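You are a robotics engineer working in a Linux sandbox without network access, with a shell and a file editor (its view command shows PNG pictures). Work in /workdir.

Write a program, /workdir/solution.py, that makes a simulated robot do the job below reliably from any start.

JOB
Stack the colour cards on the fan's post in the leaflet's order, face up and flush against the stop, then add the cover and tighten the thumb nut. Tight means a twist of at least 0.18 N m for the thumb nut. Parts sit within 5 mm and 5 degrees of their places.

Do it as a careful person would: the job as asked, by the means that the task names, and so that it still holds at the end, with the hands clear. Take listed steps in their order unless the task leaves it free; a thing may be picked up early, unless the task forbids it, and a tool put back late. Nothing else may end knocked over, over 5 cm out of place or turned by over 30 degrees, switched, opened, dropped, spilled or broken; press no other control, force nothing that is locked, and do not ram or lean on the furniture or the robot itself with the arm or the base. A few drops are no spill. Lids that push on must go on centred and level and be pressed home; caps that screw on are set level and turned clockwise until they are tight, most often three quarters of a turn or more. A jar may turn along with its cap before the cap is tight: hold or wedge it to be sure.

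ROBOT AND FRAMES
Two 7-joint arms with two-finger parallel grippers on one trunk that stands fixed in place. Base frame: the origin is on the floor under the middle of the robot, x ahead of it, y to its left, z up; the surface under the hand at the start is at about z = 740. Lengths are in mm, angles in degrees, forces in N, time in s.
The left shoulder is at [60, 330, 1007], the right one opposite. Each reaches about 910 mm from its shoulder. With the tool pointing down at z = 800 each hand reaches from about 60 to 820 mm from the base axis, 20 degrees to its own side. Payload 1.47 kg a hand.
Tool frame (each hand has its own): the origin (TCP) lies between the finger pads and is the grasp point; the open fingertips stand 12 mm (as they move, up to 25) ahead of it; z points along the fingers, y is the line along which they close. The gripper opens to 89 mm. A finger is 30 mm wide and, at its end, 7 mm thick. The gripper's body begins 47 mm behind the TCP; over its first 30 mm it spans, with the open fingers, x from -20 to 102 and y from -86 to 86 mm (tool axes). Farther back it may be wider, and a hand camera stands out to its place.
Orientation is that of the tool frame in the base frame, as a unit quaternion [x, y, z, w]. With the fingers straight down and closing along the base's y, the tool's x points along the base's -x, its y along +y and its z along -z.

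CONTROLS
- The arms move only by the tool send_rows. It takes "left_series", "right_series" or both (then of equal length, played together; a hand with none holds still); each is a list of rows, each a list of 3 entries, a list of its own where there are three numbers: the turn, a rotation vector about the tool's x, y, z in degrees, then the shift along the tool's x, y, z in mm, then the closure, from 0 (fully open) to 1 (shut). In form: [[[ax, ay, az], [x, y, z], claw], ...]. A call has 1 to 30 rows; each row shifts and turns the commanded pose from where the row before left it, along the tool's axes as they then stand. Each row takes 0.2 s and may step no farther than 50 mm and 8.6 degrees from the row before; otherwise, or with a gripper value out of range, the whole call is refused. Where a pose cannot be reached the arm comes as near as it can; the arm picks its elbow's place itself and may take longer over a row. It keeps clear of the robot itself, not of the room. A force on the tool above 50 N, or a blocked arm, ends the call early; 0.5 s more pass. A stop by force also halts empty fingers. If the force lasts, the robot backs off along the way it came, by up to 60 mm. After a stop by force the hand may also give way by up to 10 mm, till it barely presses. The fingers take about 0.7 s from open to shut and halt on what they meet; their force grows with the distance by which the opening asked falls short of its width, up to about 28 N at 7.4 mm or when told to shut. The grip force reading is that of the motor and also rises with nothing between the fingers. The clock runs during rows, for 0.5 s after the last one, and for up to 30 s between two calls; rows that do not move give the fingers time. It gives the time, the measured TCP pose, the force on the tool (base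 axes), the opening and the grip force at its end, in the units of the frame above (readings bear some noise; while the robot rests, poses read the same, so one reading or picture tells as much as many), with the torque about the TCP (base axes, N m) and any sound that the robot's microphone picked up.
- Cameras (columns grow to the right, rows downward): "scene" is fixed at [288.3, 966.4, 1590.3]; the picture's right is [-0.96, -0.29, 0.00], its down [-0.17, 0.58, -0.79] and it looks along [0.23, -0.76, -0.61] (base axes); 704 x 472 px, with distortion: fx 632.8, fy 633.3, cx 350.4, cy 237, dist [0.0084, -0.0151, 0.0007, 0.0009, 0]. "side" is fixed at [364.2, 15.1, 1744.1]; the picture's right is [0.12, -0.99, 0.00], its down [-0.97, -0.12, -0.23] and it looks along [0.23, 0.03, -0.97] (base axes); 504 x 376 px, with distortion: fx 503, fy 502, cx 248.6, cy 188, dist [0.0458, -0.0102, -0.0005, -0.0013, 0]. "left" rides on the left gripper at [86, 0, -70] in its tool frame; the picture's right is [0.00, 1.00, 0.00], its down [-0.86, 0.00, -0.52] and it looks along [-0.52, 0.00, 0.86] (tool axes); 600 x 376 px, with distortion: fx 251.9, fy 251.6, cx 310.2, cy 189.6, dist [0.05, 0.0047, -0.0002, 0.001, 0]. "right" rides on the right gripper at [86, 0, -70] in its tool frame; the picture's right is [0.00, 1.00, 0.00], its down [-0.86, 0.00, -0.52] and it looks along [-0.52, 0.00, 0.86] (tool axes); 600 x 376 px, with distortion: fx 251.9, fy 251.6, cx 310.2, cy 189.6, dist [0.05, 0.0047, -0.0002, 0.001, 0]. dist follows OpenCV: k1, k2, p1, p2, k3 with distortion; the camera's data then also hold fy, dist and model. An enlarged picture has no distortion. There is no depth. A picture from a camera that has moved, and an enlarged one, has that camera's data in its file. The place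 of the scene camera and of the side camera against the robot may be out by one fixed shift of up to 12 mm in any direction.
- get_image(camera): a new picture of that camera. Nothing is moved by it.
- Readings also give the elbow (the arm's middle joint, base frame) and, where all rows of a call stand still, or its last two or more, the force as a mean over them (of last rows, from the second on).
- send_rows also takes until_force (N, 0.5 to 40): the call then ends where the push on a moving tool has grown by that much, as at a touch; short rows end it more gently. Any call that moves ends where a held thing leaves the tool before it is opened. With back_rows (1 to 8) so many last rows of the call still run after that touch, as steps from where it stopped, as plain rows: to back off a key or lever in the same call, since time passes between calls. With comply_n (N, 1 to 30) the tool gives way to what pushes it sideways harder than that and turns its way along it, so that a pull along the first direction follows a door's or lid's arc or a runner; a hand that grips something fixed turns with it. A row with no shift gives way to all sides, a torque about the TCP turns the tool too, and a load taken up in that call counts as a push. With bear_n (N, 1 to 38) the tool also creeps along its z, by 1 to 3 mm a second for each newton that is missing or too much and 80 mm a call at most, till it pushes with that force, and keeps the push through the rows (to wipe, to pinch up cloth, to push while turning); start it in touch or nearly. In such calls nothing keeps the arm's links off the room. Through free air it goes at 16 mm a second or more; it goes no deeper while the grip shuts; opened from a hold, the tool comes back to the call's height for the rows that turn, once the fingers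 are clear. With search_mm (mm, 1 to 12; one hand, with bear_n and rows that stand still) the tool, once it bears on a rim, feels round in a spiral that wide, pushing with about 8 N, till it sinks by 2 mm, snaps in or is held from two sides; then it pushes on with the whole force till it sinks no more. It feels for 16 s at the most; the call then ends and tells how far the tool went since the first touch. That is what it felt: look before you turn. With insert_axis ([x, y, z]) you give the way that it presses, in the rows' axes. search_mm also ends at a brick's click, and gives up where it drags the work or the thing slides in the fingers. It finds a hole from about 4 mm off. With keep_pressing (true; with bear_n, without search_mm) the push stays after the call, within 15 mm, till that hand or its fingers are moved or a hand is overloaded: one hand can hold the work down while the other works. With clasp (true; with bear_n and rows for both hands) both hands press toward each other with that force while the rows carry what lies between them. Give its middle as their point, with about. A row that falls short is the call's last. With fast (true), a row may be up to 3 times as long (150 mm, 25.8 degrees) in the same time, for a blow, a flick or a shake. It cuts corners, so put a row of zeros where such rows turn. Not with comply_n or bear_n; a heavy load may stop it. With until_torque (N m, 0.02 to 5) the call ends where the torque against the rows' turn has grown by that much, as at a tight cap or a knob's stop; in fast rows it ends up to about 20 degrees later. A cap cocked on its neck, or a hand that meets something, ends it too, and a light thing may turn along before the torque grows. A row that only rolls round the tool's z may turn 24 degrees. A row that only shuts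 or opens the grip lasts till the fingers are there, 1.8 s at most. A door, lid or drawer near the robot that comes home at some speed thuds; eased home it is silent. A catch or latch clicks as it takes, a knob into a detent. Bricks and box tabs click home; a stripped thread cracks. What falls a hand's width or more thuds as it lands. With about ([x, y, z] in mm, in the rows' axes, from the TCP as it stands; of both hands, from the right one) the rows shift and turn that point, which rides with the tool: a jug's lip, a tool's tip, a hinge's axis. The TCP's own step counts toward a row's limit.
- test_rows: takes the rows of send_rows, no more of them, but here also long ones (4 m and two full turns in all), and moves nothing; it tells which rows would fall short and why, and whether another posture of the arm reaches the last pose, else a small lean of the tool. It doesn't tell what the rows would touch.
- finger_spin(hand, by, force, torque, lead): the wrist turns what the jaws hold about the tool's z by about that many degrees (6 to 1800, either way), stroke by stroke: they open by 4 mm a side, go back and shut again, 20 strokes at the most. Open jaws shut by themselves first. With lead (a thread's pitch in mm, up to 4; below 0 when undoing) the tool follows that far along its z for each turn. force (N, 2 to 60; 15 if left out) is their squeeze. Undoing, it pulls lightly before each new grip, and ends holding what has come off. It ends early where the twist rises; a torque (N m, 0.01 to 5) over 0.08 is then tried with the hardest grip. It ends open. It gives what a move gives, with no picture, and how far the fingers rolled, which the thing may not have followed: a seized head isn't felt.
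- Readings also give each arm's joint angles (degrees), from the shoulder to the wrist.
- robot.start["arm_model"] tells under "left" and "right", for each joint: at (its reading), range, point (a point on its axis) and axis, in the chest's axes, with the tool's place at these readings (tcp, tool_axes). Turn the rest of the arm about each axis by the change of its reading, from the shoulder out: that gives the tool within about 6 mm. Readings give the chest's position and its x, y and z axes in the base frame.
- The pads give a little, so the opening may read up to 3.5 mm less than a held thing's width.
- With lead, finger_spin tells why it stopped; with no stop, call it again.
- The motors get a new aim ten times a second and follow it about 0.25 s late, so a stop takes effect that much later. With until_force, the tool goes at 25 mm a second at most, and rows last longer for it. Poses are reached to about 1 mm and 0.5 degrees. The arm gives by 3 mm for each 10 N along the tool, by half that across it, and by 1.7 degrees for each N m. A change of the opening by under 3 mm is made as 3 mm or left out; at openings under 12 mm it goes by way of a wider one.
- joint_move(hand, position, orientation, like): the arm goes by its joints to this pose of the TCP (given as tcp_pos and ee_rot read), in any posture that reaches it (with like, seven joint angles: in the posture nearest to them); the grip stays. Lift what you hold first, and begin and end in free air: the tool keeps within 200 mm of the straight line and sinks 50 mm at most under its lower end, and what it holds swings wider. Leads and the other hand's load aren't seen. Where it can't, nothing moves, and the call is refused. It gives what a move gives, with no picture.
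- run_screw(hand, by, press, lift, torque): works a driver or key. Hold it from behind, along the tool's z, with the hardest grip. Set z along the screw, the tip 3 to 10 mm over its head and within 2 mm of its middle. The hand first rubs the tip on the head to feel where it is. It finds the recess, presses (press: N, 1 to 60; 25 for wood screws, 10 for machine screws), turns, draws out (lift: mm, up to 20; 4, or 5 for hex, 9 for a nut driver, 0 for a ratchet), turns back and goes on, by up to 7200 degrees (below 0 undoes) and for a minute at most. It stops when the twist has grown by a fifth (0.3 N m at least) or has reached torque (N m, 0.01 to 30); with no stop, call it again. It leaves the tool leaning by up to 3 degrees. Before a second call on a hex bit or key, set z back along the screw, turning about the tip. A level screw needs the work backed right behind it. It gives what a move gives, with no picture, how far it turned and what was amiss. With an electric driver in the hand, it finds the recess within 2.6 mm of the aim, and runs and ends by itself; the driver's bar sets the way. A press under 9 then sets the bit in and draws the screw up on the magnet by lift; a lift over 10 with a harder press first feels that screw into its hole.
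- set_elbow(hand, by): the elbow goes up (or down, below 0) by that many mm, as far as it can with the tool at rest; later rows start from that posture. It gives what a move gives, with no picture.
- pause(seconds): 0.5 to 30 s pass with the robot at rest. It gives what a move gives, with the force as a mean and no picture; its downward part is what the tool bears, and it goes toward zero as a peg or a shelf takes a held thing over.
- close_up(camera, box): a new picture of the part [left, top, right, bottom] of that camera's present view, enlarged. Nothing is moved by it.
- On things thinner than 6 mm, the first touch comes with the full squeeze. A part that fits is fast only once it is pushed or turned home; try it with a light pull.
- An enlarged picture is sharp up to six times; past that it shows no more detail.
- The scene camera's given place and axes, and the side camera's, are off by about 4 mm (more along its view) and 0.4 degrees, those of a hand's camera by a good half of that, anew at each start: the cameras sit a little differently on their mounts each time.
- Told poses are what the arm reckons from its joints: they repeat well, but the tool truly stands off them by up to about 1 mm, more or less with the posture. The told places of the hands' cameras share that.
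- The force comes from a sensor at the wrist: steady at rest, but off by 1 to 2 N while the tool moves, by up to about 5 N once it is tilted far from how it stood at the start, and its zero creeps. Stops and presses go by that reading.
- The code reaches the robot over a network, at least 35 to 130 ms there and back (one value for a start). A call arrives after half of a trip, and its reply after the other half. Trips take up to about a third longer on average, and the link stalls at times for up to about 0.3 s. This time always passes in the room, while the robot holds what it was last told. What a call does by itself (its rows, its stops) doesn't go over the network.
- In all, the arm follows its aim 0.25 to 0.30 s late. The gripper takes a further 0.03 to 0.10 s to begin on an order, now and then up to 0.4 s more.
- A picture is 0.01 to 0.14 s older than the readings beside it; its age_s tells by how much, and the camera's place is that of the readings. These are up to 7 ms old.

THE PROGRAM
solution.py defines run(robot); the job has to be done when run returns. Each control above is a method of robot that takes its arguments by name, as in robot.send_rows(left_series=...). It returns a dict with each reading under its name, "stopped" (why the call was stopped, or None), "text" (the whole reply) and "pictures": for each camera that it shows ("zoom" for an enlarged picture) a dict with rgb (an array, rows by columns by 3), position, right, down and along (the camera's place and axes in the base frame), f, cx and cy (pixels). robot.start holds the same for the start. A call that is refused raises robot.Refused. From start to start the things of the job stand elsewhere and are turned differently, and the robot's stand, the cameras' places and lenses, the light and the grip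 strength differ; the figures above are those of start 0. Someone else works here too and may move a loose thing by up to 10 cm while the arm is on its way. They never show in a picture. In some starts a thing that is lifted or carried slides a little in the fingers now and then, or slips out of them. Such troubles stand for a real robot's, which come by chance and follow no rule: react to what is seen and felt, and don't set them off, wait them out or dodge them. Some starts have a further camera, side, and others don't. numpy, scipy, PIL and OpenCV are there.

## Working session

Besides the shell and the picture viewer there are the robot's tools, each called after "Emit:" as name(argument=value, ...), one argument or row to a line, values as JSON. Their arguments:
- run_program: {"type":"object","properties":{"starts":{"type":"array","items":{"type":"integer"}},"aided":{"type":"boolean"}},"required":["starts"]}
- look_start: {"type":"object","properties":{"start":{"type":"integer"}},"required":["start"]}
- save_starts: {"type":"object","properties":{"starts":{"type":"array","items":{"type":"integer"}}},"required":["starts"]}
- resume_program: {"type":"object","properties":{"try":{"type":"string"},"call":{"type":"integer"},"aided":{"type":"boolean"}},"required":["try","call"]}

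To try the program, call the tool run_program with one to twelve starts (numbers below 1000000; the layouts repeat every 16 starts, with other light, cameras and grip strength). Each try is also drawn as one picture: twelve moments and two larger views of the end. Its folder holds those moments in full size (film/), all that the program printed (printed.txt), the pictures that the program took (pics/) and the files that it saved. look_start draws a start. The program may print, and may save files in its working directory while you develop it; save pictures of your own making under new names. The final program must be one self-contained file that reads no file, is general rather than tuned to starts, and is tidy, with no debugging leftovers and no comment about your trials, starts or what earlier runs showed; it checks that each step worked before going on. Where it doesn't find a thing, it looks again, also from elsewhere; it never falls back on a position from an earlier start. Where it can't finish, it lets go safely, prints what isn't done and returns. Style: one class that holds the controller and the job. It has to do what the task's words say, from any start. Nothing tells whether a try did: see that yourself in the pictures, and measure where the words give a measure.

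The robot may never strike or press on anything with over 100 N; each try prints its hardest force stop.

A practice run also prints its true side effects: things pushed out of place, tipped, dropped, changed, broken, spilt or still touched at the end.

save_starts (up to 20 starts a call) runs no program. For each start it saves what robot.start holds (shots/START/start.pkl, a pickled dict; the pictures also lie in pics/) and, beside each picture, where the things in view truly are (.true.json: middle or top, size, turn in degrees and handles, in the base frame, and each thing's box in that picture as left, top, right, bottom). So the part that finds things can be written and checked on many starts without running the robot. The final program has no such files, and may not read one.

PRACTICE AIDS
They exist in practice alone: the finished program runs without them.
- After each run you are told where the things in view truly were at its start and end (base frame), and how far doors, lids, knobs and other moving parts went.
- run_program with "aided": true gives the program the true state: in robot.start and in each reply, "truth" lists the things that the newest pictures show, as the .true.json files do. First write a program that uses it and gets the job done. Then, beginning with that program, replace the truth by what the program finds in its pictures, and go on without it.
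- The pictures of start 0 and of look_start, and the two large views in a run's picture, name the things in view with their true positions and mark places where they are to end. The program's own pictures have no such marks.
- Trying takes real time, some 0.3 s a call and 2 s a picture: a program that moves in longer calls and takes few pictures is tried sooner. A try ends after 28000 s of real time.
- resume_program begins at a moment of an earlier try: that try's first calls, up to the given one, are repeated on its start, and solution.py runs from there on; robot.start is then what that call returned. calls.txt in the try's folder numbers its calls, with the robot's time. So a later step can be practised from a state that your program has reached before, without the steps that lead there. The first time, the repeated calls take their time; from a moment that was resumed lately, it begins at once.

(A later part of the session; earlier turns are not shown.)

```bash
cd /workdir; ls; wc -l src/*.py; cat src/g_job.py
```

```text
__pycache__
build.sh
dev
pics
runs
shots
solution.py
src
start0
tmp
  149 src/a_geom.py
  102 src/b_shapes.py
  137 src/c_vision.py
  222 src/d_colour.py
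  256 src/f_arms.py
  699 src/g_job.py
 1565 total
    # Getting to know the table.

    def find_fan(self, hands=tuple(SIDES)):
        """Looks closely where the fan last was, then where the pictures agree on it best."""
        def agreement(pose):
            return sum(one["score"] - 0.55 for one in seen if apart(one["pose"], pose) < 20)

        if self.fan is not None and self.measure_fan(hands):
            return
        place = np.array([520, 0, TABLE + 21]) if self.fan is None else self.fan[:3, 3]
        seen = [result for camera in ("right", "left", "scene") if self.fan is None
                for result in fans_in(self.look(camera), place, place[2])]
        views = self.views(place[:2] + ((0, 0), (0, 180), (0, -180)), hands)
        while True:
            poses = [one["pose"] for one in seen if self.before_leaflet(one["pose"][:3, 3])]
            best = max(poses, key=agreement, default=None)
            if best is not None and agreement(best) > 0.33:
                seen = [one for one in seen if apart(one["pose"], best) >= 20]
                self.fan = frame((*best[:2, 3], place[2]), UP * heading(best))
                if self.measure_fan(hands):
                    return
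            elif view := next(views, None):
                seen += fans_in(view[1], view[2], place[2])
            else:
                raise RuntimeError("the fan's back was not found")

    def measure_fan(self, hands):
        """Brings the fan's pose up to date from close above it; False if it is not there."""
        hand = min(hands, key=lambda side: self.strain(side, [self.over(side, self.fan)]))
        self.jaws(hand, FULL_OPENING, wait=False)
        self.travel(hand, self.over(hand, self.fan))
        result = fit_fan(self.look(hand), self.fan, 0.01 if self.height_felt else 5)
        place = self.post_near(hand, result["pose"]) if result["support"][0] > 0.45 else None
        if place is not None:
            self.fan = frame((*place, result["pose"][2, 3]), UP * heading(result["pose"]))
        return place is not None

    def post_near(self, hand, fan):
        """Where an enlarged picture shows the post to stand, or None if it shows no post."""
        zoom = self.look(hand, apply(fan, UP * POST_HEIGHT), 14)
        spread = (2, 2, 0.6 if self.height_felt else 4, 0.01, 0.01, 0.01)
        result = best_fit([zoom], post_edges, fan, spread, 24, (2, 1, 0.6, 0.4))
        shown = result["support"][0] > 0.55 and result["score"] > 0.55 and result["in view"] > 0.7
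        return result["pose"][:2, 3] if shown else None

    def sight_post(self, hand):
        """Brings the post's place up to date; if it is not seen, the other hand seeks the fan."""
        place = self.post_near(hand, self.fan)
        if place is None:
            self.find_fan([other for other in SIDES if other != hand])
            return False
        self.fan[:2, 3] = place
        return True

    def over(self, hand, pose):
        """The hand's pose for a good look at a card or at the fan, leaning if it is far."""
        options = [self.lifted(level(pose) @ tool((-45, 0, 0), 0, lean) @ frame((0, 0, -60)), 15)
                   for lean in (0, 10, 20, 30)]
        return min(options, key=lambda option: self.strain(hand, [option]) + option[2, 2] * 20)

    def leaflet_views(self):
        """Looks ahead at the leaflet from several places."""
        centre = middle_of(self.fan)[:3, 3]
        for back, aside, height, lean in ((0, 0, 280, -45), (-40, 0, 280, -45), (30, 70, 300, -40),
                                          (-20, -70, 260, -52), (60, 0, 330, -35)):
            x, y, _ = centre - (20, 0, 0) if self.sheet is None else apply(self.sheet, (0, 0, 220))
            goal = tool((min(x, centre[0]) - back, y + aside, TABLE + height), 180, lean)
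            hand = "left" if goal[1, 3] < 0 else "right"
            self.jaws(hand, FULL_OPENING, wait=False)
            self.travel(hand, goal)
            yield self.look(hand)
        yield self.look("scene")

    def read_leaflet(self):
        """The colours that the leaflet's steps add, the cover last; the first step is the back."""
        shades = [[] for _ in range(CARD_COUNT)]
        foot = np.r_[middle_of(self.fan)[:2, 3], TABLE + 3]
        for picture in self.leaflet_views():
            result = find_sheet(picture, foot)
            if result["score"] < 0.6 or result["support"][1] < 0.5:
                continue
            self.sheet = result["pose"]
            for step, seen in enumerate(shades, 1):
                shade = step_shade(picture, self.sheet, step)
                if shade is not None:
                    seen.append(shade)
            if min(map(len, shades)) >= 2:
                break
        if not all(shades):
            raise RuntimeError("the leaflet could not be read")
        return [np.median(seen, 0) for seen in shades]

    def find_cards(self, wanted):
        """Finds all the cards and puts them in the order of the wanted colours."""
        cards = []
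        places = middle_of(self.fan)[:2, 3] + ((0, -210), (40, 0), (0, 230))
        for _, picture, middle in self.views(places):
            cards = [card for card in cards if not is_gone(picture, card["pose"])]
            for pose in cards_in(picture, middle, self.fan[2, 3] + 2):
                shade = card_shade(picture, pose)
                if shade is None or not self.before_leaflet(pose[:3, 3]):
                    continue
                card = next((card for card in cards
                             if apart(middle_of(card["pose"]), middle_of(pose)) < 25), None)
                if card is None:
                    cards.append(card := {"shades": []})
                card["shades"].append(shade)
                card.update(pose=pose, shade=np.median(card["shades"], 0))
            if len(cards) >= CARD_COUNT:
                order, margin = pair_up(wanted, [card["shade"] for card in cards])
                if margin > 0.003:
                    self.cards = [cards[index] for index in order]
                    return
        raise RuntimeError("the cards that the leaflet shows were not all found")

    def calibrate(self, hand):
        """Learns where a hand's camera sits: it looks at a card from three sides and feels it."""
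        def cost(card):
            pose = card["pose"] @ frame((-60, 0, 90))
            return self.span(hand, tool(pose[:3, 3], 0)) + 20 * tilt(pose) + pose[0, 3] / 2

        for card in sorted(self.cards, key=cost)[:4]:
            middle = card["pose"] @ frame((-52, 0, 0))
            places, turns = [], []
            self.jaws(hand, FULL_OPENING, wait=False)
            for yaw in (-90, 0, 90):
                self.travel(hand, self.lifted(tool(middle[:3, 3], yaw)))
                for pose in cards_in(self.look(hand), middle[:3, 3], middle[2, 3], 0, 120):
                    if apart(pose, card["pose"]) < 25:
                        places.append(apply(pose, (-52, 0, 2)))
                        turns.append(self.pose(hand)[:2, :2])
            if len(places) < 3:
                continue
            places = np.array(places)
            slopes = np.vstack([np.c_[np.eye(2), -turn] for turn in turns])
            unknown, *_ = np.linalg.lstsq(slopes, places[:, :2].ravel(), rcond=None)
            error = np.abs(slopes @ unknown - places[:, :2].ravel()).max()
            seen = places[:, 2].mean()
            felt = self.feel(hand, np.r_[unknown[:2], seen], 90) if error < 1.5 else None
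            if felt is not None:
                self.mount[hand] += [*unknown[2:], seen - felt]
                return
        raise RuntimeError(f"the {hand} hand's camera could not be matched to its fingers")

    def feel(self, hand, place, yaw):
        """The height at which the fingertips meet a surface near a place, felt twice alike."""
        self.jaws(hand, 20)
        tips = tool(place + UP * tip_reach(20), yaw)
        self.travel(hand, raised(tips, 14))
        heights = []
        for _ in range(4):
            if self.move(hand, raised(tips, -14), 1.5, until_force=3):
                break
            heights.append(self.pose(hand)[2, 3] - tip_reach(self.opening(hand)))
            self.move(hand, raised(self.aim[hand], 5))
            if len(heights) > 1 and abs(heights[-1] - heights[-2]) < 0.8:
                self.rise(hand)
                return np.mean(heights[-2:]) - 0.6
        self.rise(hand)
        return None

    def clutter(self, pose, opening, but=None):
        """How much of the fingers at a pose would be inside the fan or a waiting card."""
        boxes = [(card["pose"], (-141, -21, -30), (21, 21, 2))
                 for card in self.cards[self.stacked:] if card is not but]
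        boxes += [(self.fan, low, high) for low, high in (
            ((-150, -34, -30), (30, 34, 0)), ((-140, -20, 0), (20, 20, self.stack_height())),
            ((-5, -5, 0), (5, 5, POST_HEIGHT + 2)), ((-143, 18, 0), (-105, 30, 42)))]
        points = apply(pose, np.vstack(finger_points(opening)))
        return sum(((local > low) & (local < high)).all(1).sum() for local, low, high in
                   ((apply(inverse(box), points), low, high) for box, low, high in boxes))

    # The cards.

    def stack_height(self):
        return CARD_THICKNESS * self.stacked

    def seat(self):
        """Where the next card is to lie."""
        return self.fan @ frame(UP * (self.stack_height() + CARD_THICKNESS / 2))

    def on_post(self, pose):
        x, y, z = apply(inverse(self.seat()), pose[:3, 3])
        return np.hypot(x, y) < 12 and z < 9

    def stack_has_grown(self):
        """Whether the fingers feel one card more on the post than has been counted."""
        hand, = set(SIDES) - self.parked
        top = raised(self.seat(), 2)[:3, 3]
        height = self.feel(hand, top, heading(self.fan))
        return height is not None and abs(height - top[2]) < 2

    def looks_like(self, card, picture, pose):
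        """Whether what lies at a pose has this card's colour, of those that may be in sight."""
        shade = card_shade(picture, pose)
        in_sight = self.cards[max(self.stacked - 1, 0):]
        return shade is not None and card is min(
            in_sight, key=lambda one: np.linalg.norm(one["shade"] - shade))

    def is_free(self, pose):
        """Whether a card at this pose is clear of the leaflet and not one that waits its turn."""
        return self.before_leaflet(pose[:3, 3]) and all(
            apart(pose, other["pose"]) > 10 for other in self.cards[self.stacked + 1:])

    def spot_card(self, picture, place, card):
        """Seeks a card by its colour, wherever and however it has come to lie."""
        poses = [pose for pose in stray_cards_in(picture, place, self.fan)
                 if self.is_free(pose) and self.looks_like(card, picture, pose)]
        pose = min(poses, key=self.on_post, default=None)
        if pose is None or self.on_post(pose) and not self.stack_has_grown():
            return False
        card["pose"] = pose
        return True

    def shows_card(self, picture, card, doubt):
        """Whether a card lies where it is thought to; if so, its pose is brought up to date."""
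        result = fit_card(picture, card["pose"], doubt, doubt)
        shown = is_card(result) and apart(result["pose"], card["pose"]) < 3 * doubt
        if shown:
            card["pose"] = result["pose"]
        return shown

    def find_card(self, card):
        """Seeks a lost card until touch or a second look, from nearer, bears it out."""
        for hand, picture, place in self.search_views(middle_of(card["pose"])[:3, 3]):
            if not self.spot_card(picture, place, card):
                continue
            if self.on_post(card["pose"]):
                return
            view = self.look_down(middle_of(card["pose"])[:3, 3], heading(self.aim[hand]), 180)
            if view is None or (self.shows_card(view[1], card, 7) and self.is_free(card["pose"])
                                and not self.on_post(card["pose"])):
                return
        raise RuntimeError("a card is not to be found face up")

    def sight_card(self, hand, card):
        """Looks whether a card still lies where it was, and seeks it if not."""
        picture = self.look(hand)
        if self.shows_card(picture, card, 4):
            return True
        if not self.spot_card(picture, card["pose"][:3, 3], card):
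            self.find_card(card)
        return False

    def lies_on_stack(self, hand, card):
        """Whether the card just let go is on the stack; it is felt for if sight leaves a doubt."""
        picture = self.look(hand)
        card["pose"] = self.seat() @ frame(turn=UP * STOP_GAP)
        return (self.shows_card(picture, card, 4) and apart(card["pose"], self.seat()) < 2.8
                and self.looks_like(card, picture, card["pose"]) or self.stack_has_grown())

    def crowding(self, card, pose):
        """How much would be in the way of the fingers as they come down to grip a card."""
        return self.clutter(raised(pose, 24), 60, card) + self.clutter(raised(pose, 7.5), 47, card)

    def choose_grip(self, card, tried):
        """The hand and the grip that suit both the card's place and the post."""
        options = []
        for hand, lean, back in itertools.product(SIDES, (0, 8, -8, 15, 22, 30), (52, 65, 40, 78)):
            grip = card_grip(back, lean)
            poses = [self.lifted(card["pose"] @ grip), self.lifted(self.fan @ grip)]
            cost = (self.strain(hand, poses) + abs(lean) + 0.3 * abs(back - 52)
                    + 40 * self.crowding(card, card["pose"] @ grip)
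                    + 12 * tried.count(back) - 0.01 * SIDES[hand] * card["pose"][1, 3])
            options.append((cost, hand, back, grip))
        return min(options, key=lambda option: option[0])[1:]

    def easiest(self, card, strokes):
        """The hand and the stroke of its shut fingers with the most room, and not yet tried."""
        def cost(option):
            hand, (extra, stroke) = option
            return (extra + self.strain(hand, [self.lifted(pose) for pose in stroke])
                    + 3 * sum(self.clutter(pose, 0, card) for pose in stroke)
                    + 40 * sum(apart(stroke[0], start) < 5 for start in self.strokes))

        hand, (_, stroke) = min(itertools.product(SIDES, strokes), key=cost)
        self.strokes.append(stroke[0])
        return hand, stroke

    def let_down(self, card):
        """Rubs on the upper edge of a leaning card, so that its foot slides out."""
        flat, downhill = level(card["pose"]), -np.sign(card["pose"][2, 1])
        edge = apply(inverse(flat) @ card["pose"],
                     [(x, -14 * downhill, 2) for x in range(-110, 0, 10)])
        hand, (touch,) = self.easiest(card, [
            (abs(x + 60) / 5, [flat @ tool((x, y + 6 * downhill, z + tip_reach(0)), 0)])
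< truncated lines 306-401 >
...        if apart(before, held) > 0.5:
                self.settle(hand, holding_at(POST_HEIGHT + 5, shift))
            tips = apply(inverse(held), [(x, 0, tip_reach(CARD_WIDTH)) for x in (-15, 15)])
            lowest = self.stack_height() + max(0.5, -tips[:, 2].min() - 0.5)
            if self.move(hand, holding_at(max(lowest, POST_HEIGHT - 7), shift), 2.0, until_force=5):
                self.move(hand, holding_at(lowest, (0, 0)), 5.0, until_force=5)
            if not self.holds(hand, CARD_WIDTH):
                return False
            underside = apply(inverse(self.fan) @ self.pose(hand) @ held, (0, 0, -2))[2]
            if underside < max(lowest + 2, POST_HEIGHT - 5):
                return True
        raise RuntimeError("a card's hole would not go onto the post")

    def add_card(self, card):
        """Brings a card onto the post, from wherever it is moved or falls meanwhile."""
        tried, misses = [], 0
        for _ in range(20):
            if self.on_post(card["pose"]):
                return
            hand, back, grip = self.choose_grip(card, tried)
            if misses > 2 or is_steep(card["pose"]) or self.crowding(card, card["pose"] @ grip):
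                misses = 0
                self.make_room(card)
                continue
            self.jaws(hand, 60, wait=False)
            self.travel(hand, self.lifted(card["pose"] @ grip, 1.6 * tilt(card["pose"])))
            if not self.sight_card(hand, card) or self.crowding(card, card["pose"] @ grip):
                continue
            near = self.move(hand, card["pose"] @ raised(grip, 24), 5.0, until_force=5)
            if near and not self.sight_card(hand, card):
                continue
            tried.append(back)
            held = self.take_card(hand, card, grip) if near else None
            if held is None:
                misses += 1
                continue
            threaded = self.thread(hand, held)
            card["pose"] = level(self.pose(hand) @ held)
            self.jaws(hand, 50)
            self.rise(hand)
            if threaded and self.lies_on_stack(hand, card):
                return
            self.find_card(card)
        raise RuntimeError("a card could not be brought onto the post")

    def stack_cards(self):
        """Stacks the cards, squares them up, and adds the cover."""
        for card in self.cards:
            self.add_card(card)
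            self.stacked += 1
            if card is self.cards[-2] or abs(wrap(heading(card["pose"]) - heading(self.fan))) > 4.5:
                self.square_stack()

    def pinch(self, along, middle, opening):
        """Shuts the fingers across the stack; gives its width, or None if they are held up."""
        goal = self.fan @ tool((along, middle, 1.5 + tip_reach(opening + 6)), 0)
        hand = min(SIDES, key=lambda side: self.strain(side, [self.lifted(goal)]))
        self.jaws(hand, 80, wait=False)
        self.travel(hand, raised(goal, 60))
        self.move(hand, goal, 5.0, until_force=4)
        width = None
        if apart(self.pose(hand), goal) < 4:
            self.jaws(hand, opening)
            width = self.opening(hand)
            self.jaws(hand, 62)
        self.rise(hand)
        return width

    def square_stack(self):
        """Gathers the cards between the fingers, then closes them up against the stop."""
        for _ in range(3):
            if self.pinch(-50, -0.5, 43) is None:
                self.pinch(-18, -0.5, 42)
                continue
            width = self.pinch(-124, STOP_THICKNESS / 2, 37 + STOP_THICKNESS)
            if width is not None and width < 41.5 + STOP_THICKNESS:
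                return
        raise RuntimeError("the cards would not come flush against the stop")

    # The thumb nut.

    def spot_nut(self, hand, picture, place):
        """Takes an enlarged look at each likely place, on the stack and round it."""
        def over_stack(spot):
            x, y, _ = apply(inverse(self.fan), spot)
            return -145 < x < 25 and abs(y) < 24

        high = nuts_in(picture, place, self.fan[2, 3] + POST_HEIGHT)
        low = nuts_in(picture, place, self.fan[2, 3] - 2)
        best = 0.0
        for spot in [*filter(over_stack, high[:3]), *filter(self.before_leaflet, low[:5])]:
            result = seek_nut(self.look(hand, spot, 36), spot)
            if result["score"] > max(best, 0.76) and result["in view"] > 0.9:
                self.nut, best = result["pose"], result["score"]
            if best > 0.85:
                break
        return best > 0

    def find_nut(self, tried):
        """Seeks the nut until a close look bears it out."""
        place = apply(self.fan, (-140, 80, 0)) if self.nut is None else self.nut[:3, 3]
        for view in self.search_views(place):
            if self.spot_nut(*view) and self.measure_nut(*self.nut_grip(tried)):
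                return
        raise RuntimeError("the thumb nut was not found")

    def nut_grip(self, tried, hands=tuple(SIDES)):
        """The hand and its pose for taking the nut: by its rim, unless the fan is in the way."""
        slant, options = tilt(self.nut), []
        yaw, turn_cost, shift, depth = heading(self.fan), 1 / 60, 0, 5.5
        if 10 < slant < 170:
            yaw, turn_cost = np.degrees(np.arctan2(self.nut[1, 2], self.nut[0, 2])), 1
            shift, depth = (7 if slant < 105 else -7) * (-1) ** (tried // 2), 6.5
        lean, depth = (-20, 0) if slant > 120 else (0, depth)
        post = self.lifted(self.fan @ tool((0, 0, 0), 0))
        for hand, turn in itertools.product(hands, range(-180, 180, 15)):
            tips = frame(self.nut[:3, 3], UP * (yaw + turn)) @ tool((shift, 0, -depth), 0, lean)
            goal = tips @ frame(-UP * tip_reach(NUT_WIDTH))
            options.append((self.strain(hand, [self.lifted(goal), post]) + turn_cost * abs(turn)
                            + 5 * self.clutter(goal, 44), hand, goal))
        return min(options, key=lambda option: option[0])[1:]

    def measure_nut(self, hand, goal):
        """Looks at the nut from two sides, the second time from above the grip."""
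        yaw = heading(goal)
        side = min(yaw - 80, yaw + 80, key=lambda a: abs(wrap(a - self.bearing(hand, goal))))
        zooms = []
        self.jaws(hand, 60, wait=False)
        for angle in (side, yaw):
            self.travel(hand, self.lifted(tool(self.nut[:3, 3] + UP * 75, angle)))
            zooms.append(self.look(hand, self.nut[:3, 3], 28))
        result = fit_nut(zooms, self.nut, 3)
        if result["score"] > 0.75:
            self.nut = result["pose"]
        return result["score"] > 0.75

    def sight_nut(self, hand, guess, spread, tries):
        """A fit of the nut between the fingers, in an enlarged picture."""
        zoom = self.look(hand, guess[:3, 3], NUT_WIDTH)
        return best_fit([zoom], nut_edges, guess, spread, tries, (3, 2, 1, 0.6))

    def nut_in_hand(self, hand, held):
        """The held nut's pose in the hand as it is now, or None if it is not there."""
        if not self.holds(hand, NUT_WIDTH):
            return None
        result = self.sight_nut(hand, self.pose(hand) @ held, (2, 0.7, 3, 2, 6, 0.1), 30)
        return inverse(self.pose(hand)) @ result["pose"] if result["score"] > 0.6 else held

    def lay_nut(self, hand, held):
        """Sets the held nut down before the fan, turned as far towards upright as the hand can."""
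        def grip(yaw, lean):
            pose = tool((0, 0, 0), yaw, lean)
            return frame(spot - apply(pose, held[:3, 3])) @ pose

        spot = apply(self.fan, (-60, 85, 4))
        needed = np.degrees(np.arctan2(held[0, 2], -held[2, 2]))
        lean = np.clip((needed + 45) % 360 - 45, -15, 50 if -45 < needed < 120 else 66)
        goal = min((grip(yaw, lean) for yaw in (-45 * SIDES[hand], -70 * SIDES[hand], 0)),
                   key=lambda pose: self.strain(hand, [pose]) // 10)
        self.travel(hand, raised(goal, 15))
        self.move(hand, raised(goal, -10), 2.5, until_force=3)
        self.nut = level(self.pose(hand) @ held)
        self.jaws(hand, 46)
        self.rise(hand)

    def start_nut(self, hand, held):
        """Sets the held nut on the post and turns it into the thread; tells whether it is there."""
        def holding_at(height, ahead=0.0):
            return self.fan @ tool((-ahead, 0, height + NUT_FOOT), 0) @ frame(-held[:3, 3])

        for _ in range(4):
            self.travel(hand, holding_at(POST_HEIGHT + 12, 42))
            if (held := self.nut_in_hand(hand, held)) is None:
                return False
            if tilt(self.pose(hand) @ held) > 4 or np.hypot(*held[:2, 3]) > 4:
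                self.lay_nut(hand, held)
                return False
            if not self.sight_post(hand):
                continue
            self.move(hand, holding_at(POST_HEIGHT + 12))
            self.settle(hand, holding_at(POST_HEIGHT + 2))
            steps = [([0, 0, turn], [0, 0, 0]) for turn in [0] * 6 + [12] * 6]
            self.bear(hand, steps, 4, about=held[:3, 3].tolist())
            if not self.holds(hand, NUT_WIDTH):
                return False
            self.nut = self.pose(hand) @ held
            if self.nut_gap() < 8.6:
                self.jaws(hand, 40)
                return True
        raise RuntimeError("the thumb nut would not go onto the post")

    def nut_gap(self):
        """How far the nut's collar is above the cover."""
        return apply(inverse(self.fan), self.nut[:3, 3])[2] - NUT_FOOT - self.stack_height()

    def nut_on_post(self):
        off = inverse(self.fan) @ self.nut
        return np.hypot(*off[:2, 3]) < 5 and tilt(off) < 12 and -2 < self.nut_gap() < 10

    def take_nut(self, hand, goal):
        """Grips the nut and lifts it; gives its pose in the hand, or None."""
        self.jaws(hand, 40)
        if self.move(hand, raised(goal, 22), 5.0, until_force=5):
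            self.move(hand, goal, 4.0, until_force=4)
            self.jaws(hand, 4)
            self.taken_at = self.pose(hand)
            if self.carries(hand) and self.rise(hand):
                return inverse(self.taken_at) @ self.nut
            self.jaws(hand, 40)
        return None

    def fetch_nut(self):
        """Brings the nut onto the post from wherever and however it lies."""
        for tried in range(14):
            self.find_nut(tried)
            if self.nut_on_post():
                return
            hand, goal = self.nut_grip(tried)
            if hand in self.parked or abs(wrap(heading(goal) - heading(self.aim[hand]))) > 25:
                if not self.measure_nut(hand, goal):
                    continue
                hand, goal = self.nut_grip(tried, [hand])
            held = self.take_nut(hand, goal)
            if held is not None and tilt(self.nut) > 10:
                self.lay_nut(hand, held)
            elif held is not None and self.start_nut(hand, held):
                return
        raise RuntimeError("the thumb nut could not be brought onto the post")

    def centre_on_nut(self, hand):
        """Brings the open fingers round the nut on the post; False if it is not seen there."""
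        self.move(hand, nut_hold(self.nut[:3, 3], heading(self.aim[hand])))
        result = self.sight_nut(hand, level(self.nut), (1.5, 1.5, 3, 2, 2, 0.1), 20)
        self.nut = result["pose"]
        return (result["score"] > 0.6 and self.nut_on_post()
                and self.settle(hand, nut_hold(self.nut[:3, 3], heading(self.aim[hand]))))

    def tighten_nut(self):
        """Runs the nut down and tries its twist; False if it has left the post."""
        over = self.lifted(tool(self.nut[:3, 3], heading(self.fan)))
        hand = min(SIDES, key=lambda side: self.strain(side, [over]) + 5 * (side in self.parked))
        self.jaws(hand, 40, wait=False)
        self.travel(hand, over)
        for _ in range(10):
            if not self.centre_on_nut(hand):
                self.rise(hand)
                return False
            height = self.pose(hand)[2, 3]
            reply = self.robot.finger_spin(hand=hand, by=1800, force=15, torque=TWIST, lead=1.0)
            self.follow(hand, reply)
            self.nut = raised(self.nut, self.pose(hand)[2, 3] - height)
            self.jaws(hand, 40)
            if ("twist" in (reply["stopped"] or "") and self.centre_on_nut(hand)
                    and self.nut_gap() < 1.5 and self.resists(hand)):
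                self.rise(hand)
                return True
        raise RuntimeError("the thumb nut would not come tight")

    def resists(self, hand):
        """Whether the nut stands a clockwise twist of the tight value."""
        self.jaws(hand, 12)
        poses = [self.aim[hand] @ frame(turn=UP * angle) for angle in np.arange(2, 41, 2)]
        stopped = self.holds(hand, NUT_WIDTH) and not self.play(hand, poses, until_torque=TWIST)
        tight = stopped and "torque" in (self.state["stopped"] or "")
        self.jaws(hand, 40)
        return tight

    def fasten(self):
        """Puts the nut on, makes sure that the stack is still flush, and tightens it."""
        for _ in range(4):
            self.fetch_nut()
            self.square_stack()
            if self.tighten_nut():
                return
        raise RuntimeError("the thumb nut would not stay on the post")

    # The whole job.

    def prepare(self):
        """Finds the fan and the cards, reads the leaflet, and measures what the hands need."""
        self.find_fan()
        self.find_cards(self.read_leaflet())
        for hand in SIDES:
            self.calibrate(hand)
        self.find_fan()
        hand, = set(SIDES) - self.parked
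        height = self.feel(hand, apply(self.fan, (-50, 0, 0)), heading(self.fan))
        if height is None:
            raise RuntimeError("the fan's back could not be felt")
        self.fan[2, 3], self.height_felt = height, True
        self.find_fan()

    def clear_away(self):
        """Puts down whatever is still held, and takes both hands out of the way."""
        for hand in SIDES:
            if self.carries(hand):
                self.glide(hand, raised(self.taken_at, 30))
                self.move(hand, self.taken_at, 4.0, until_force=4)
                self.jaws(hand, 56)
            if hand not in self.parked:
                self.park(hand)

    def work(self):
        steps = [("read the leaflet and find the parts", self.prepare),
                 ("stack the cards against the stop and add the cover", self.stack_cards),
                 ("tighten the thumb nut", self.fasten)]
        try:
            while steps:
                steps[0][1]()
                steps.pop(0)
        except (RuntimeError, self.robot.Refused) as reason:
            print(f"Stopped with {self.stacked} of {CARD_COUNT} cards on the post: {reason}.")
            print("Not done: " + "; ".join(name for name, _ in steps) + ".")
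        self.clear_away()


def run(robot):
    FanBuilder(robot).work()
```

```bash
cd /workdir; cat src/f_arms.py; cat dev/fault.py; cat dev/debug.py; cat tmp/go.py tmp/go2.py
```

```text
class FanBuilder:
    """Drives the two arms and puts the colour fan together."""

    def __init__(self, robot):
        self.robot = robot
        self.start = self.state = robot.start
        self.aim = {hand: self.pose(hand) for hand in SIDES}
        self.start_pose = dict(self.aim)
        self.readings = dict.fromkeys(SIDES, 1)
        self.claw = dict.fromkeys(SIDES, 0.0)
        self.mount = {hand: np.zeros(3) for hand in SIDES}
        self.parked = set()
        self.fan = self.sheet = self.nut = self.taken_at = None
        self.height_felt = False
        self.cards, self.strokes = [], []
        self.stacked = self.blocks = 0

    # The arms.

    def pose(self, hand):
        turn = Rotation.from_quat(self.state[hand + "_ee_rot"]).as_rotvec(degrees=True)
        return frame(self.state[hand + "_tcp_pos"], turn)

    def opening(self, hand):
        return self.state[hand + "_opening"]

    def shoulder(self, hand):
        return np.add(self.start["chest position"], (60.0, 330.0 * SIDES[hand], 0.0))

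    def bearing(self, hand, pose):
        x, y, _ = pose[:3, 3] - self.shoulder(hand)
        return np.degrees(np.arctan2(y, x))

    def span(self, hand, pose):
        """How far the arm has to stretch for a pose."""
        wrist = apply(pose, (0, 0, -246.6)) - self.shoulder(hand)
        along = wrist @ pose[:3, 2]
        return np.hypot(np.linalg.norm(wrist - along * pose[:3, 2]) - 76.0, along)

    def strain(self, hand, poses):
        """A cost for poses near the end of reach, of the wrist's roll or far across the body."""
        span = max(self.span(hand, pose) for pose in poses)
        roll = max(abs(wrap(heading(pose) - self.bearing(hand, pose))) for pose in poses)
        across = max(-SIDES[hand] * pose[1, 3] for pose in poses)
        return (10 * max(0, span - EASY_SPAN) + span / 100 + 10 * max(0, roll - 162)
                + max(0, across - 120) / 2)

    def note(self, hand, reply):
        """Takes in a reply and tracks the commanded pose; tells whether the hand got there."""
        self.state, aim = reply, self.aim[hand]
        if "blocked" in (reply["stopped"] or ""):
            self.state = self.robot.set_elbow(hand=hand, by=300)
            self.blocks += 1
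        pose = self.pose(hand)
        while not reply["stopped"] and apart(pose, aim) > 1.5:
            before, self.state = pose, self.robot.pause(seconds=0.5)
            if apart(before, pose := self.pose(hand)) < 0.3:
                break
        arrived = not reply["stopped"] and apart(pose, aim) < 4
        self.readings[hand] = min(self.readings[hand] + 1, 4) if arrived else 0
        change = inverse(aim) @ pose
        share = 1 / max(self.readings[hand], 1)
        self.aim[hand] = aim @ frame(share * change[:3, 3], share * turn_of(change))
        return arrived

    def path(self, hand, goal, step):
        """Poses along the straight way to a goal, rolling the wrist the way it has room."""
        start = self.aim[hand]
        yaw = wrap(heading(goal) - heading(start))
        if abs(yaw) > 20:
            roll = self.state[hand + "_joint angles"][6]
            swing = wrap(self.bearing(hand, goal) - self.bearing(hand, start))
            yaw = min(yaw, yaw - 360, yaw + 360,
                      key=lambda angle: abs(roll + SIDES[hand] * (angle - swing)))
        rest = turn_of(frame(turn=-UP * yaw) @ goal @ inverse(start))
        count = int(max(apart(goal, start) / step, (abs(yaw) + np.linalg.norm(rest)) / 8.3)) + 1
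        poses = []
        for share in np.arange(1, count + 1) / count:
            pose = frame(turn=UP * yaw * share) @ frame(turn=rest * share) @ start
            pose[:3, 3] = start[:3, 3] + share * (goal[:3, 3] - start[:3, 3])
            poses.append(pose)
        return poses

    def play(self, hand, poses, **options):
        """Sends poses as rows; tells whether the hand got to the last one."""
        for first in range(0, len(poses), 30):
            rows = []
            for pose in poses[first:first + 30]:
                change = inverse(self.aim[hand]) @ pose
                rows.append([turn_of(change).tolist(), change[:3, 3].tolist(), self.claw[hand]])
                self.aim[hand] = pose
            if not self.note(hand, self.robot.send_rows(**{hand + "_series": rows}, **options)):
                return False
        return True

    def move(self, hand, goal, step=40.0, **options):
        return self.play(hand, self.path(hand, goal, step), **options)

    def follow(self, hand, reply):
        """Takes in the reply of a call in which the robot found its own way."""
        self.state = reply
        self.aim[hand], self.readings[hand] = self.pose(hand), 1

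    def bear(self, hand, steps, force, **options):
        """Makes steps, each a turn and a shift, while the hand keeps pushing along its fingers."""
        series = {hand + "_series": [[turn, shift, self.claw[hand]] for turn, shift in steps]}
        self.follow(hand, self.robot.send_rows(**series, bear_n=force, **options))

    def settle(self, hand, goal):
        """Moves to a goal and trims what is left over sideways."""
        aim = goal
        for _ in range(4):
            if not self.move(hand, aim, 15.0):
                return False
            error = self.pose(hand)[:3, 3] - goal[:3, 3]
            if np.hypot(error[0], error[1]) < 0.4:
                break
            aim = frame(-0.3 * error) @ goal
        return True

    def travel_height(self):
        """The TCP's height at which the fingers and what they hold pass over the fan."""
        return TABLE + 250 if self.fan is None else self.fan[2, 3] + POST_HEIGHT + 46

    def lifted(self, pose, extra=0.0):
        return raised(pose, max(0.0, self.travel_height() + extra - pose[2, 3]))

    def rise(self, hand, extra=0.0):
        aim = self.aim[hand]
        goal = self.lifted(aim, extra)
        return apart(goal, aim) < 2 or self.move(hand, goal, 25.0)

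    def raise_elbow(self, hand):
        """Takes the elbow back up if it has swung aside from the line of shoulder and wrist."""
        x, y, _ = apply(self.pose(hand), (0, 0, -170)) - self.shoulder(hand)
        ahead, aside, _ = self.state[hand + "_elbow"] - self.shoulder(hand)
        return (abs(x * aside - y * ahead) < 110 * np.hypot(x, y)
                or self.note(hand, self.robot.set_elbow(hand=hand, by=300)))

    def glide(self, hand, goal):
        """Goes up, across and down to a goal; a roll on the way would swing the elbow out."""
        def turn_to(pose):
            change = turn_of(inverse(self.aim[hand]) @ pose)
            return np.linalg.norm(change) < 2 or self.move(hand, pose)

        over = self.lifted(goal)
        return (self.rise(hand) and turn_to(unrolled(self.aim[hand])) and self.raise_elbow(hand)
                and self.move(hand, unrolled(over)) and turn_to(over)
                and (apart(over, goal) < 0.01 or self.move(hand, goal, 25.0)))

    def is_twisted(self, hand):
        """Whether an arm with an empty hand has got into a posture that leaves it little room."""
        angles = np.abs(self.state[hand + "_joint angles"])
        return max(angles[0] - 20, angles[2], angles[4] - 30) > 75 and not self.carries(hand)

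    def travel(self, hand, goal):
        """Goes to a goal with the other arm out of the way."""
        if self.blocks > 2:
            raise RuntimeError("an arm was blocked again and again")
        for side in SIDES:
            if side not in self.parked and (side != hand or self.is_twisted(side)):
                self.park(side)
        self.parked.discard(hand)
        return self.glide(hand, goal)

    def park(self, hand):
        """Takes a hand out to its own side, and the arm back to an easy posture."""
        middle = 0.0 if self.fan is None else np.clip(middle_of(self.fan)[1, 3], -120, 120)
        goal = tool((460, middle + 380 * SIDES[hand], TABLE + 220), 90)
        self.glide(hand, goal)
        bearing = self.bearing(hand, goal)
        like = [-SIDES[hand] * bearing, -10, 0, 125, 0, 65, SIDES[hand] * (90 - bearing)]
        try:
            reply = self.robot.joint_move(
                hand=hand, position=goal[:3, 3].tolist(), like=[float(angle) for angle in like],
                orientation=Rotation.from_matrix(goal[:3, :3]).as_quat().tolist())
            self.aim[hand] = goal
            self.note(hand, reply)
        except self.robot.Refused:
            pass
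        self.parked.add(hand)

    def jaws(self, hand, opening, wait=True):
        """Sets the opening: at once, or along with the next move."""
        self.claw[hand] = float(np.clip(1 - opening / FULL_OPENING, 0, 1))
        if wait and not self.play(hand, [self.aim[hand]]):
            self.play(hand, [self.aim[hand]])

    def holds(self, hand, width):
        """Whether the fingers are held apart by something of this width."""
        asked = (1 - self.claw[hand]) * FULL_OPENING
        return asked < width - 5 and width - 4.5 < self.opening(hand) < width + 3

    def carries(self, hand):
        return any(self.holds(hand, width) for width in (CARD_WIDTH, NUT_WIDTH, 12))

    # The cameras.

    def look(self, camera, place=None, radius=0.0):
        """A new picture, enlarged round a place if one is given."""
        if place is None:
            picture = dict(self.robot.get_image(camera=camera)["pictures"][camera])
        else:
            reply = self.robot.close_up(camera=camera, box=self.box(camera, place, radius))
            picture = dict(reply["pictures"]["zoom"])
        if camera in SIDES:
            pose = self.pose(camera)
            picture["position"] = picture["position"] + pose[:3, :3] @ self.mount[camera]
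            picture["fingers"] = np.zeros(picture["rgb"].shape[:2], np.uint8)
            for points in finger_points(self.opening(camera)):
                pixels = np.round(project(picture, apply(pose, points))).astype(np.int32)
                cv2.fillConvexPoly(picture["fingers"], cv2.convexHull(pixels), 1)
        return picture

    def box(self, camera, place, radius):
        """The part of a camera's present view that shows a ball round a place."""
        first = self.start["pictures"][camera]
        if camera in SIDES:
            place = apply(self.start_pose[camera] @ inverse(self.pose(camera)),
                          place) - self.start_pose[camera][:3, :3] @ self.mount[camera]
        size = np.array(first["rgb"].shape[1::-1])
        pixels = project(first, place + radius * np.array([first["down"], -first["down"]]))
        half = size * np.clip(np.linalg.norm(pixels[0] - pixels[1]) / size[1], 1 / 6, 1) / 2
        middle = np.clip(pixels.mean(0), half, size - half)
        return [int(edge) for edge in np.r_[middle - half, middle + half]]

    def look_down(self, place, yaw, height, hands=tuple(SIDES)):
        """The hand that has looked down on a place and its picture; None if neither gets there."""
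        goal = tool((min(place[0], 640), np.clip(place[1], -430, 430), TABLE + height), yaw)
        hand = min(hands, key=lambda side: self.strain(side, [goal]))
        if self.strain(hand, [goal]) > 100:
            return None
        self.jaws(hand, FULL_OPENING, wait=False)
        self.travel(hand, goal)
        return hand, self.look(hand)

    def views(self, places, hands=tuple(SIDES)):
        """Looks down on each of the places in turn, then again from other sides."""
        for yaw, height in ((90, 250), (-90, 250), (0, 210), (150, 290)):
            for place in places:
                if view := self.look_down(place, yaw, height, hands):
                    yield *view, place

    def search_views(self, place):
        """Views of the place where something was last, then of all round the fan."""
        around = middle_of(self.fan)[:2, 3] + ((0, 70), (0, -150), (0, 280), (-130, 70))
        return self.views([place[:2] + (0, 50), *around])

    def before_leaflet(self, point):
        """Whether a point lies clear of the leaflet, so that a hand may go there."""
        if self.sheet is None:
            return True
        x, _, z = apply(inverse(self.sheet), point)
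        return z > 8 or abs(x) > 240



# ---- practice only: drops things on purpose to exercise the recovery ----
_rng = [None]; _done = set()
P_CARD, P_NUT = 0.2, 1.0
_play = FanBuilder.play
def _play2(self, hand, poses, **options):
    if _rng[0] is None: _rng[0] = np.random.default_rng(int(abs(sum(self.start['left_tcp_pos']) * 100 + self.start['pictures']['left']['rgb'].sum())) % 100000)
    rng = _rng[0]
    names = [f.name for f in traceback.extract_stack()]
    if 'travel' in names and ('thread' in names or 'start_nut' in names) and 'find_fan' not in names and len(poses) > 1 and self.stacked not in _done \
            and np.linalg.norm(poses[-1][:2, 3] - self.aim[hand][:2, 3]) > 30 and (self.holds(hand, 40) or self.holds(hand, 26)):
        _done.add(self.stacked)
        if rng.random() < (P_CARD if self.stacked < 9 else P_NUT):
            k = int(rng.integers(1, len(poses) + 1)); rows = []
            wide = float(1 - (self.opening(hand) + 8) / FULL_OPENING)
            for i, pose in enumerate(poses[:k]):
                change = inverse(self.aim[hand]) @ pose
                rows.append([turn_of(change).tolist(), change[:3, 3].tolist(), wide if i >= k - 2 else self.claw[hand]]); self.aim[hand] = pose
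            self.note(hand, self.robot.send_rows(**{hand + '_series': rows[:30]}))
            _play(self, hand, [self.aim[hand]] * 3)
            self.robot.get_image(camera='scene')
            _p('** DROP %d at %d/%d %s' % (self.stacked, k, len(poses), _s(self.pose(hand))) + _tr((_NAMES + ['nut'])[self.stacked]))
            return False
    return _play(self, hand, poses, **options)
FanBuilder.play = _play2


# ---- practice only ----
import builtins, json, functools, traceback, time as _time, pickle
np.set_printoptions(precision=2, suppress=True, linewidth=200)
_out = open('out.txt', 'w'); _depth = [0]; _log = []; _truth = {}; _B = [None]
def _p(*a): builtins.print(' ' * _depth[0] + ' '.join(map(str, a)), file=_out, flush=True)
def _s(v):
    if isinstance(v, np.ndarray) and v.shape == (4, 4): return '<%.1f %.1f %.1f h%.1f t%.1f>' % (*v[:3, 3], heading(v), tilt(v))
        if 'score' in v: return 'fit%s s%.2f %s v%.2f' % (_s(v['pose']), v['score'], v['support'], v['in view'])
        if 'rgb' in v: return 'pic'
        if 'pose' in v: return 'card' + _s(v['pose'])
    if isinstance(v, (list, tuple)): return '[' + ' '.join(_s(x) for x in v[:12]) + ']'
    if isinstance(v, (float, np.floating)): return '%.3g' % v if abs(v) < 100 else '%.1f' % v
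    return str(v)
def _wrap(name, enter=False):
    f = getattr(FanBuilder, name)
    @functools.wraps(f)
    def g(self, *a, **k):
        if enter: _p('%s %s t=%.0f' % (name, _s(a), self.state['time']))
        _depth[0] += 1
        try: r = f(self, *a, **k)
        finally: _depth[0] -= 1
        _p('%s%s -> %s' % (name, '' if enter or name == 'easiest' else _s(a), _s(r)) + _extra(self, name, a))
        if name in ('prepare', 'add_card', 'square_stack', 'stack_cards', 'fetch_nut'):
            pickle.dump({k: v for k, v in self.__dict__.items() if k not in ('robot', 'state')}, open('state_%s_%d.pkl' % (name, self.stacked), 'wb'))
            _p('@@ %s calls=%d' % (name, _calls[0]))
        return r
    setattr(FanBuilder, name, g)
def _tr(n):
    for k, t in _truth.items():
        if n in k and 'shirt' not in k: return ' TRUE %s %s y%s t%s' % (n, t.get('centre'), t.get('yaw'), t.get('tilt'))
    return ''
_NAMES = ['blue', 'teal', 'green', 'yellow', 'orange', 'red', 'pink', 'grey', 'cover']
def _extra(b, name, a):
    if name in ('find_fan', 'measure_fan', 'sight_post'): return ' fan' + _s(b.fan) + _tr('back')
    if name == 'calibrate': return ' mount ' + str(b.mount[a[0]])
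    if name == 'find_cards': return ' ' + ' '.join('(%.0f,%.0f)' % tuple(c['pose'][:2, 3]) for c in b.cards)
    if name in ('sight_card', 'find_card', 'spot_card', 'lies_on_stack'): return _tr(_NAMES[min(b.stacked, 8)])
    if name in ('find_nut', 'measure_nut', 'centre_on_nut', 'start_nut', 'lay_nut'): return ' nut' + _s(b.nut) + ' gap %.1f' % b.nut_gap() + _tr('nut')
    return ''
for _n in ('prepare', 'add_card', 'square_stack', 'stack_cards', 'fetch_nut', 'tighten_nut', 'thread', 'calibrate', 'find_fan', 'find_card', 'find_nut', 'start_nut', 'lay_nut', 'find_cards', 'shove', 'let_down', 'make_room'): _wrap(_n, True)
for _n in ('sight_post', 'measure_fan', 'feel', 'spot_card', 'sight_card', 'choose_grip', 'easiest', 'take_card', 'card_in_hand', 'pinch', 'stack_has_grown', 'lies_on_stack', 'spot_nut', 'take_nut', 'nut_grip', 'measure_nut', 'nut_in_hand', 'centre_on_nut', 'resists'): _wrap(_n)
def _wrapf(name):
    f = globals()[name]
    def g(*a, **k):
        _depth[0] += 1
        try: r = f(*a, **k)
        finally: _depth[0] -= 1
        if _depth[0] < 50: _p('.%s -> %s' % (name, _s(r)))
        return r
    globals()[name] = g
def _quiet(name):
    f = globals()[name]
    def g(*a, **k):
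        _depth[0] += 100
        try: return f(*a, **k)
        finally: _depth[0] -= 100
    globals()[name] = g
for _n in ('cards_in', 'stray_cards_in', 'fans_in', 'find_sheet', 'fit_nut', 'fit_card', 'fit_fan'): _quiet(_n)
for _n in ('cards_in', 'stray_cards_in', 'find_sheet', 'pair_up', 'fit_nut', 'fit_card', 'fit_fan', 'best_fit'): _wrapf(_n)
_note = FanBuilder.note
def _note2(self, hand, reply):
    aim = self.aim[hand]; r = _note(self, hand, reply)
    if not r: _p('! %.1f %s at %s aim %s op %s F %s %s %s J %s' % (reply['time'], hand, _s(self.pose(hand)), _s(aim), reply[hand + '_opening'], reply[hand + '_contact_force'], (reply['stopped'] or '')[:110], [v for k, v in reply.items() if 'reach' in k], reply[hand + '_joint angles'] if not reply['stopped'] else ''))
    return r
FanBuilder.note = _note2
_look = FanBuilder.look
def _look2(self, camera, place=None, radius=0.0):
    pic = _look(self, camera, place, radius)
    h = camera if camera in SIDES else 'right'
    _log.append(dict(tag=traceback.extract_stack()[-2].name, cam=camera, zoom=place is not None, time=self.state['time'], tcp=list(self.state[h + '_tcp_pos']), q=list(self.state[h + '_ee_rot']), op=self.state[h + '_opening'], truth=_last[0].get('truth', []), mount=self.mount[h].tolist(), stacked=self.stacked, call=_calls[0]))
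    json.dump(_log, open('log.json', 'w'))
    if _depth[0] < 50: _p('#%d %s%s' % (len(_log) - 1, camera, ' zoom' if place is not None else ''))
    return pic
FanBuilder.look = _look2
_elb = open('elbows.txt', 'w'); _calls = [0]; _last = [None]
class _Spy:
    def __init__(s, r): s.r = r; s.start = r.start; s.Refused = r.Refused
    def __getattr__(s, n):
        f = getattr(s.r, n)
        def g(**k):
            _calls[0] += 1
            r = f(**k); _last[0] = r
            for t in r.get('truth', []): _truth[t['name']] = t
            if 'left_elbow' in r: _elb.write(json.dumps([_calls[0], n, r['time'], r['left_elbow'], r['right_elbow'], r['left_joint angles'], r['right_joint angles']], default=list) + '\n'); _elb.flush()
            if n == 'finger_spin': _p('spin', r['time'], r['stopped'], r.get('fingers rolled'), r.get('strokes'), r[k['hand'] + '_tcp_pos'], r[k['hand'] + '_contact_force'])
            return r
        return g
def run(robot):
    try:
        b = FanBuilder(_Spy(robot)); b.work(); _p('END t=%.0f calls=%d cpu=%.0f' % (b.state['time'], _calls[0], _time.process_time()))
    except Exception:
        _p(traceback.format_exc()); raise
def run(robot):
    spy = _Spy(robot); b = FanBuilder(spy)
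    saved = pickle.load(open(STATE, 'rb'))
    for key, v in saved.items():
        if key not in ('aim', 'readings', 'claw', 'parked'): setattr(b, key, v)
    hand = min(SIDES, key=lambda h: apart(b.pose(h), saved['fan']))
    b.blocks = 0; b.parked = set(SIDES) - {hand}
    for h in SIDES: b.claw[h] = max(0.0, 1 - b.opening(h) / FULL_OPENING)
    try:
        GO(b, hand); b.clear_away(); _p('END t=%.0f calls=%d cpu=%.0f' % (b.state['time'], _calls[0], _time.process_time()))
    except Exception:
        _p(traceback.format_exc()); print(traceback.format_exc()[-600:])
STATE = '/workdir/runs/028_start49/state_stack_cards_9.pkl'
def GO(b, hand):
    b.nut = frame((480, -40, 762))
    b.fasten()
```

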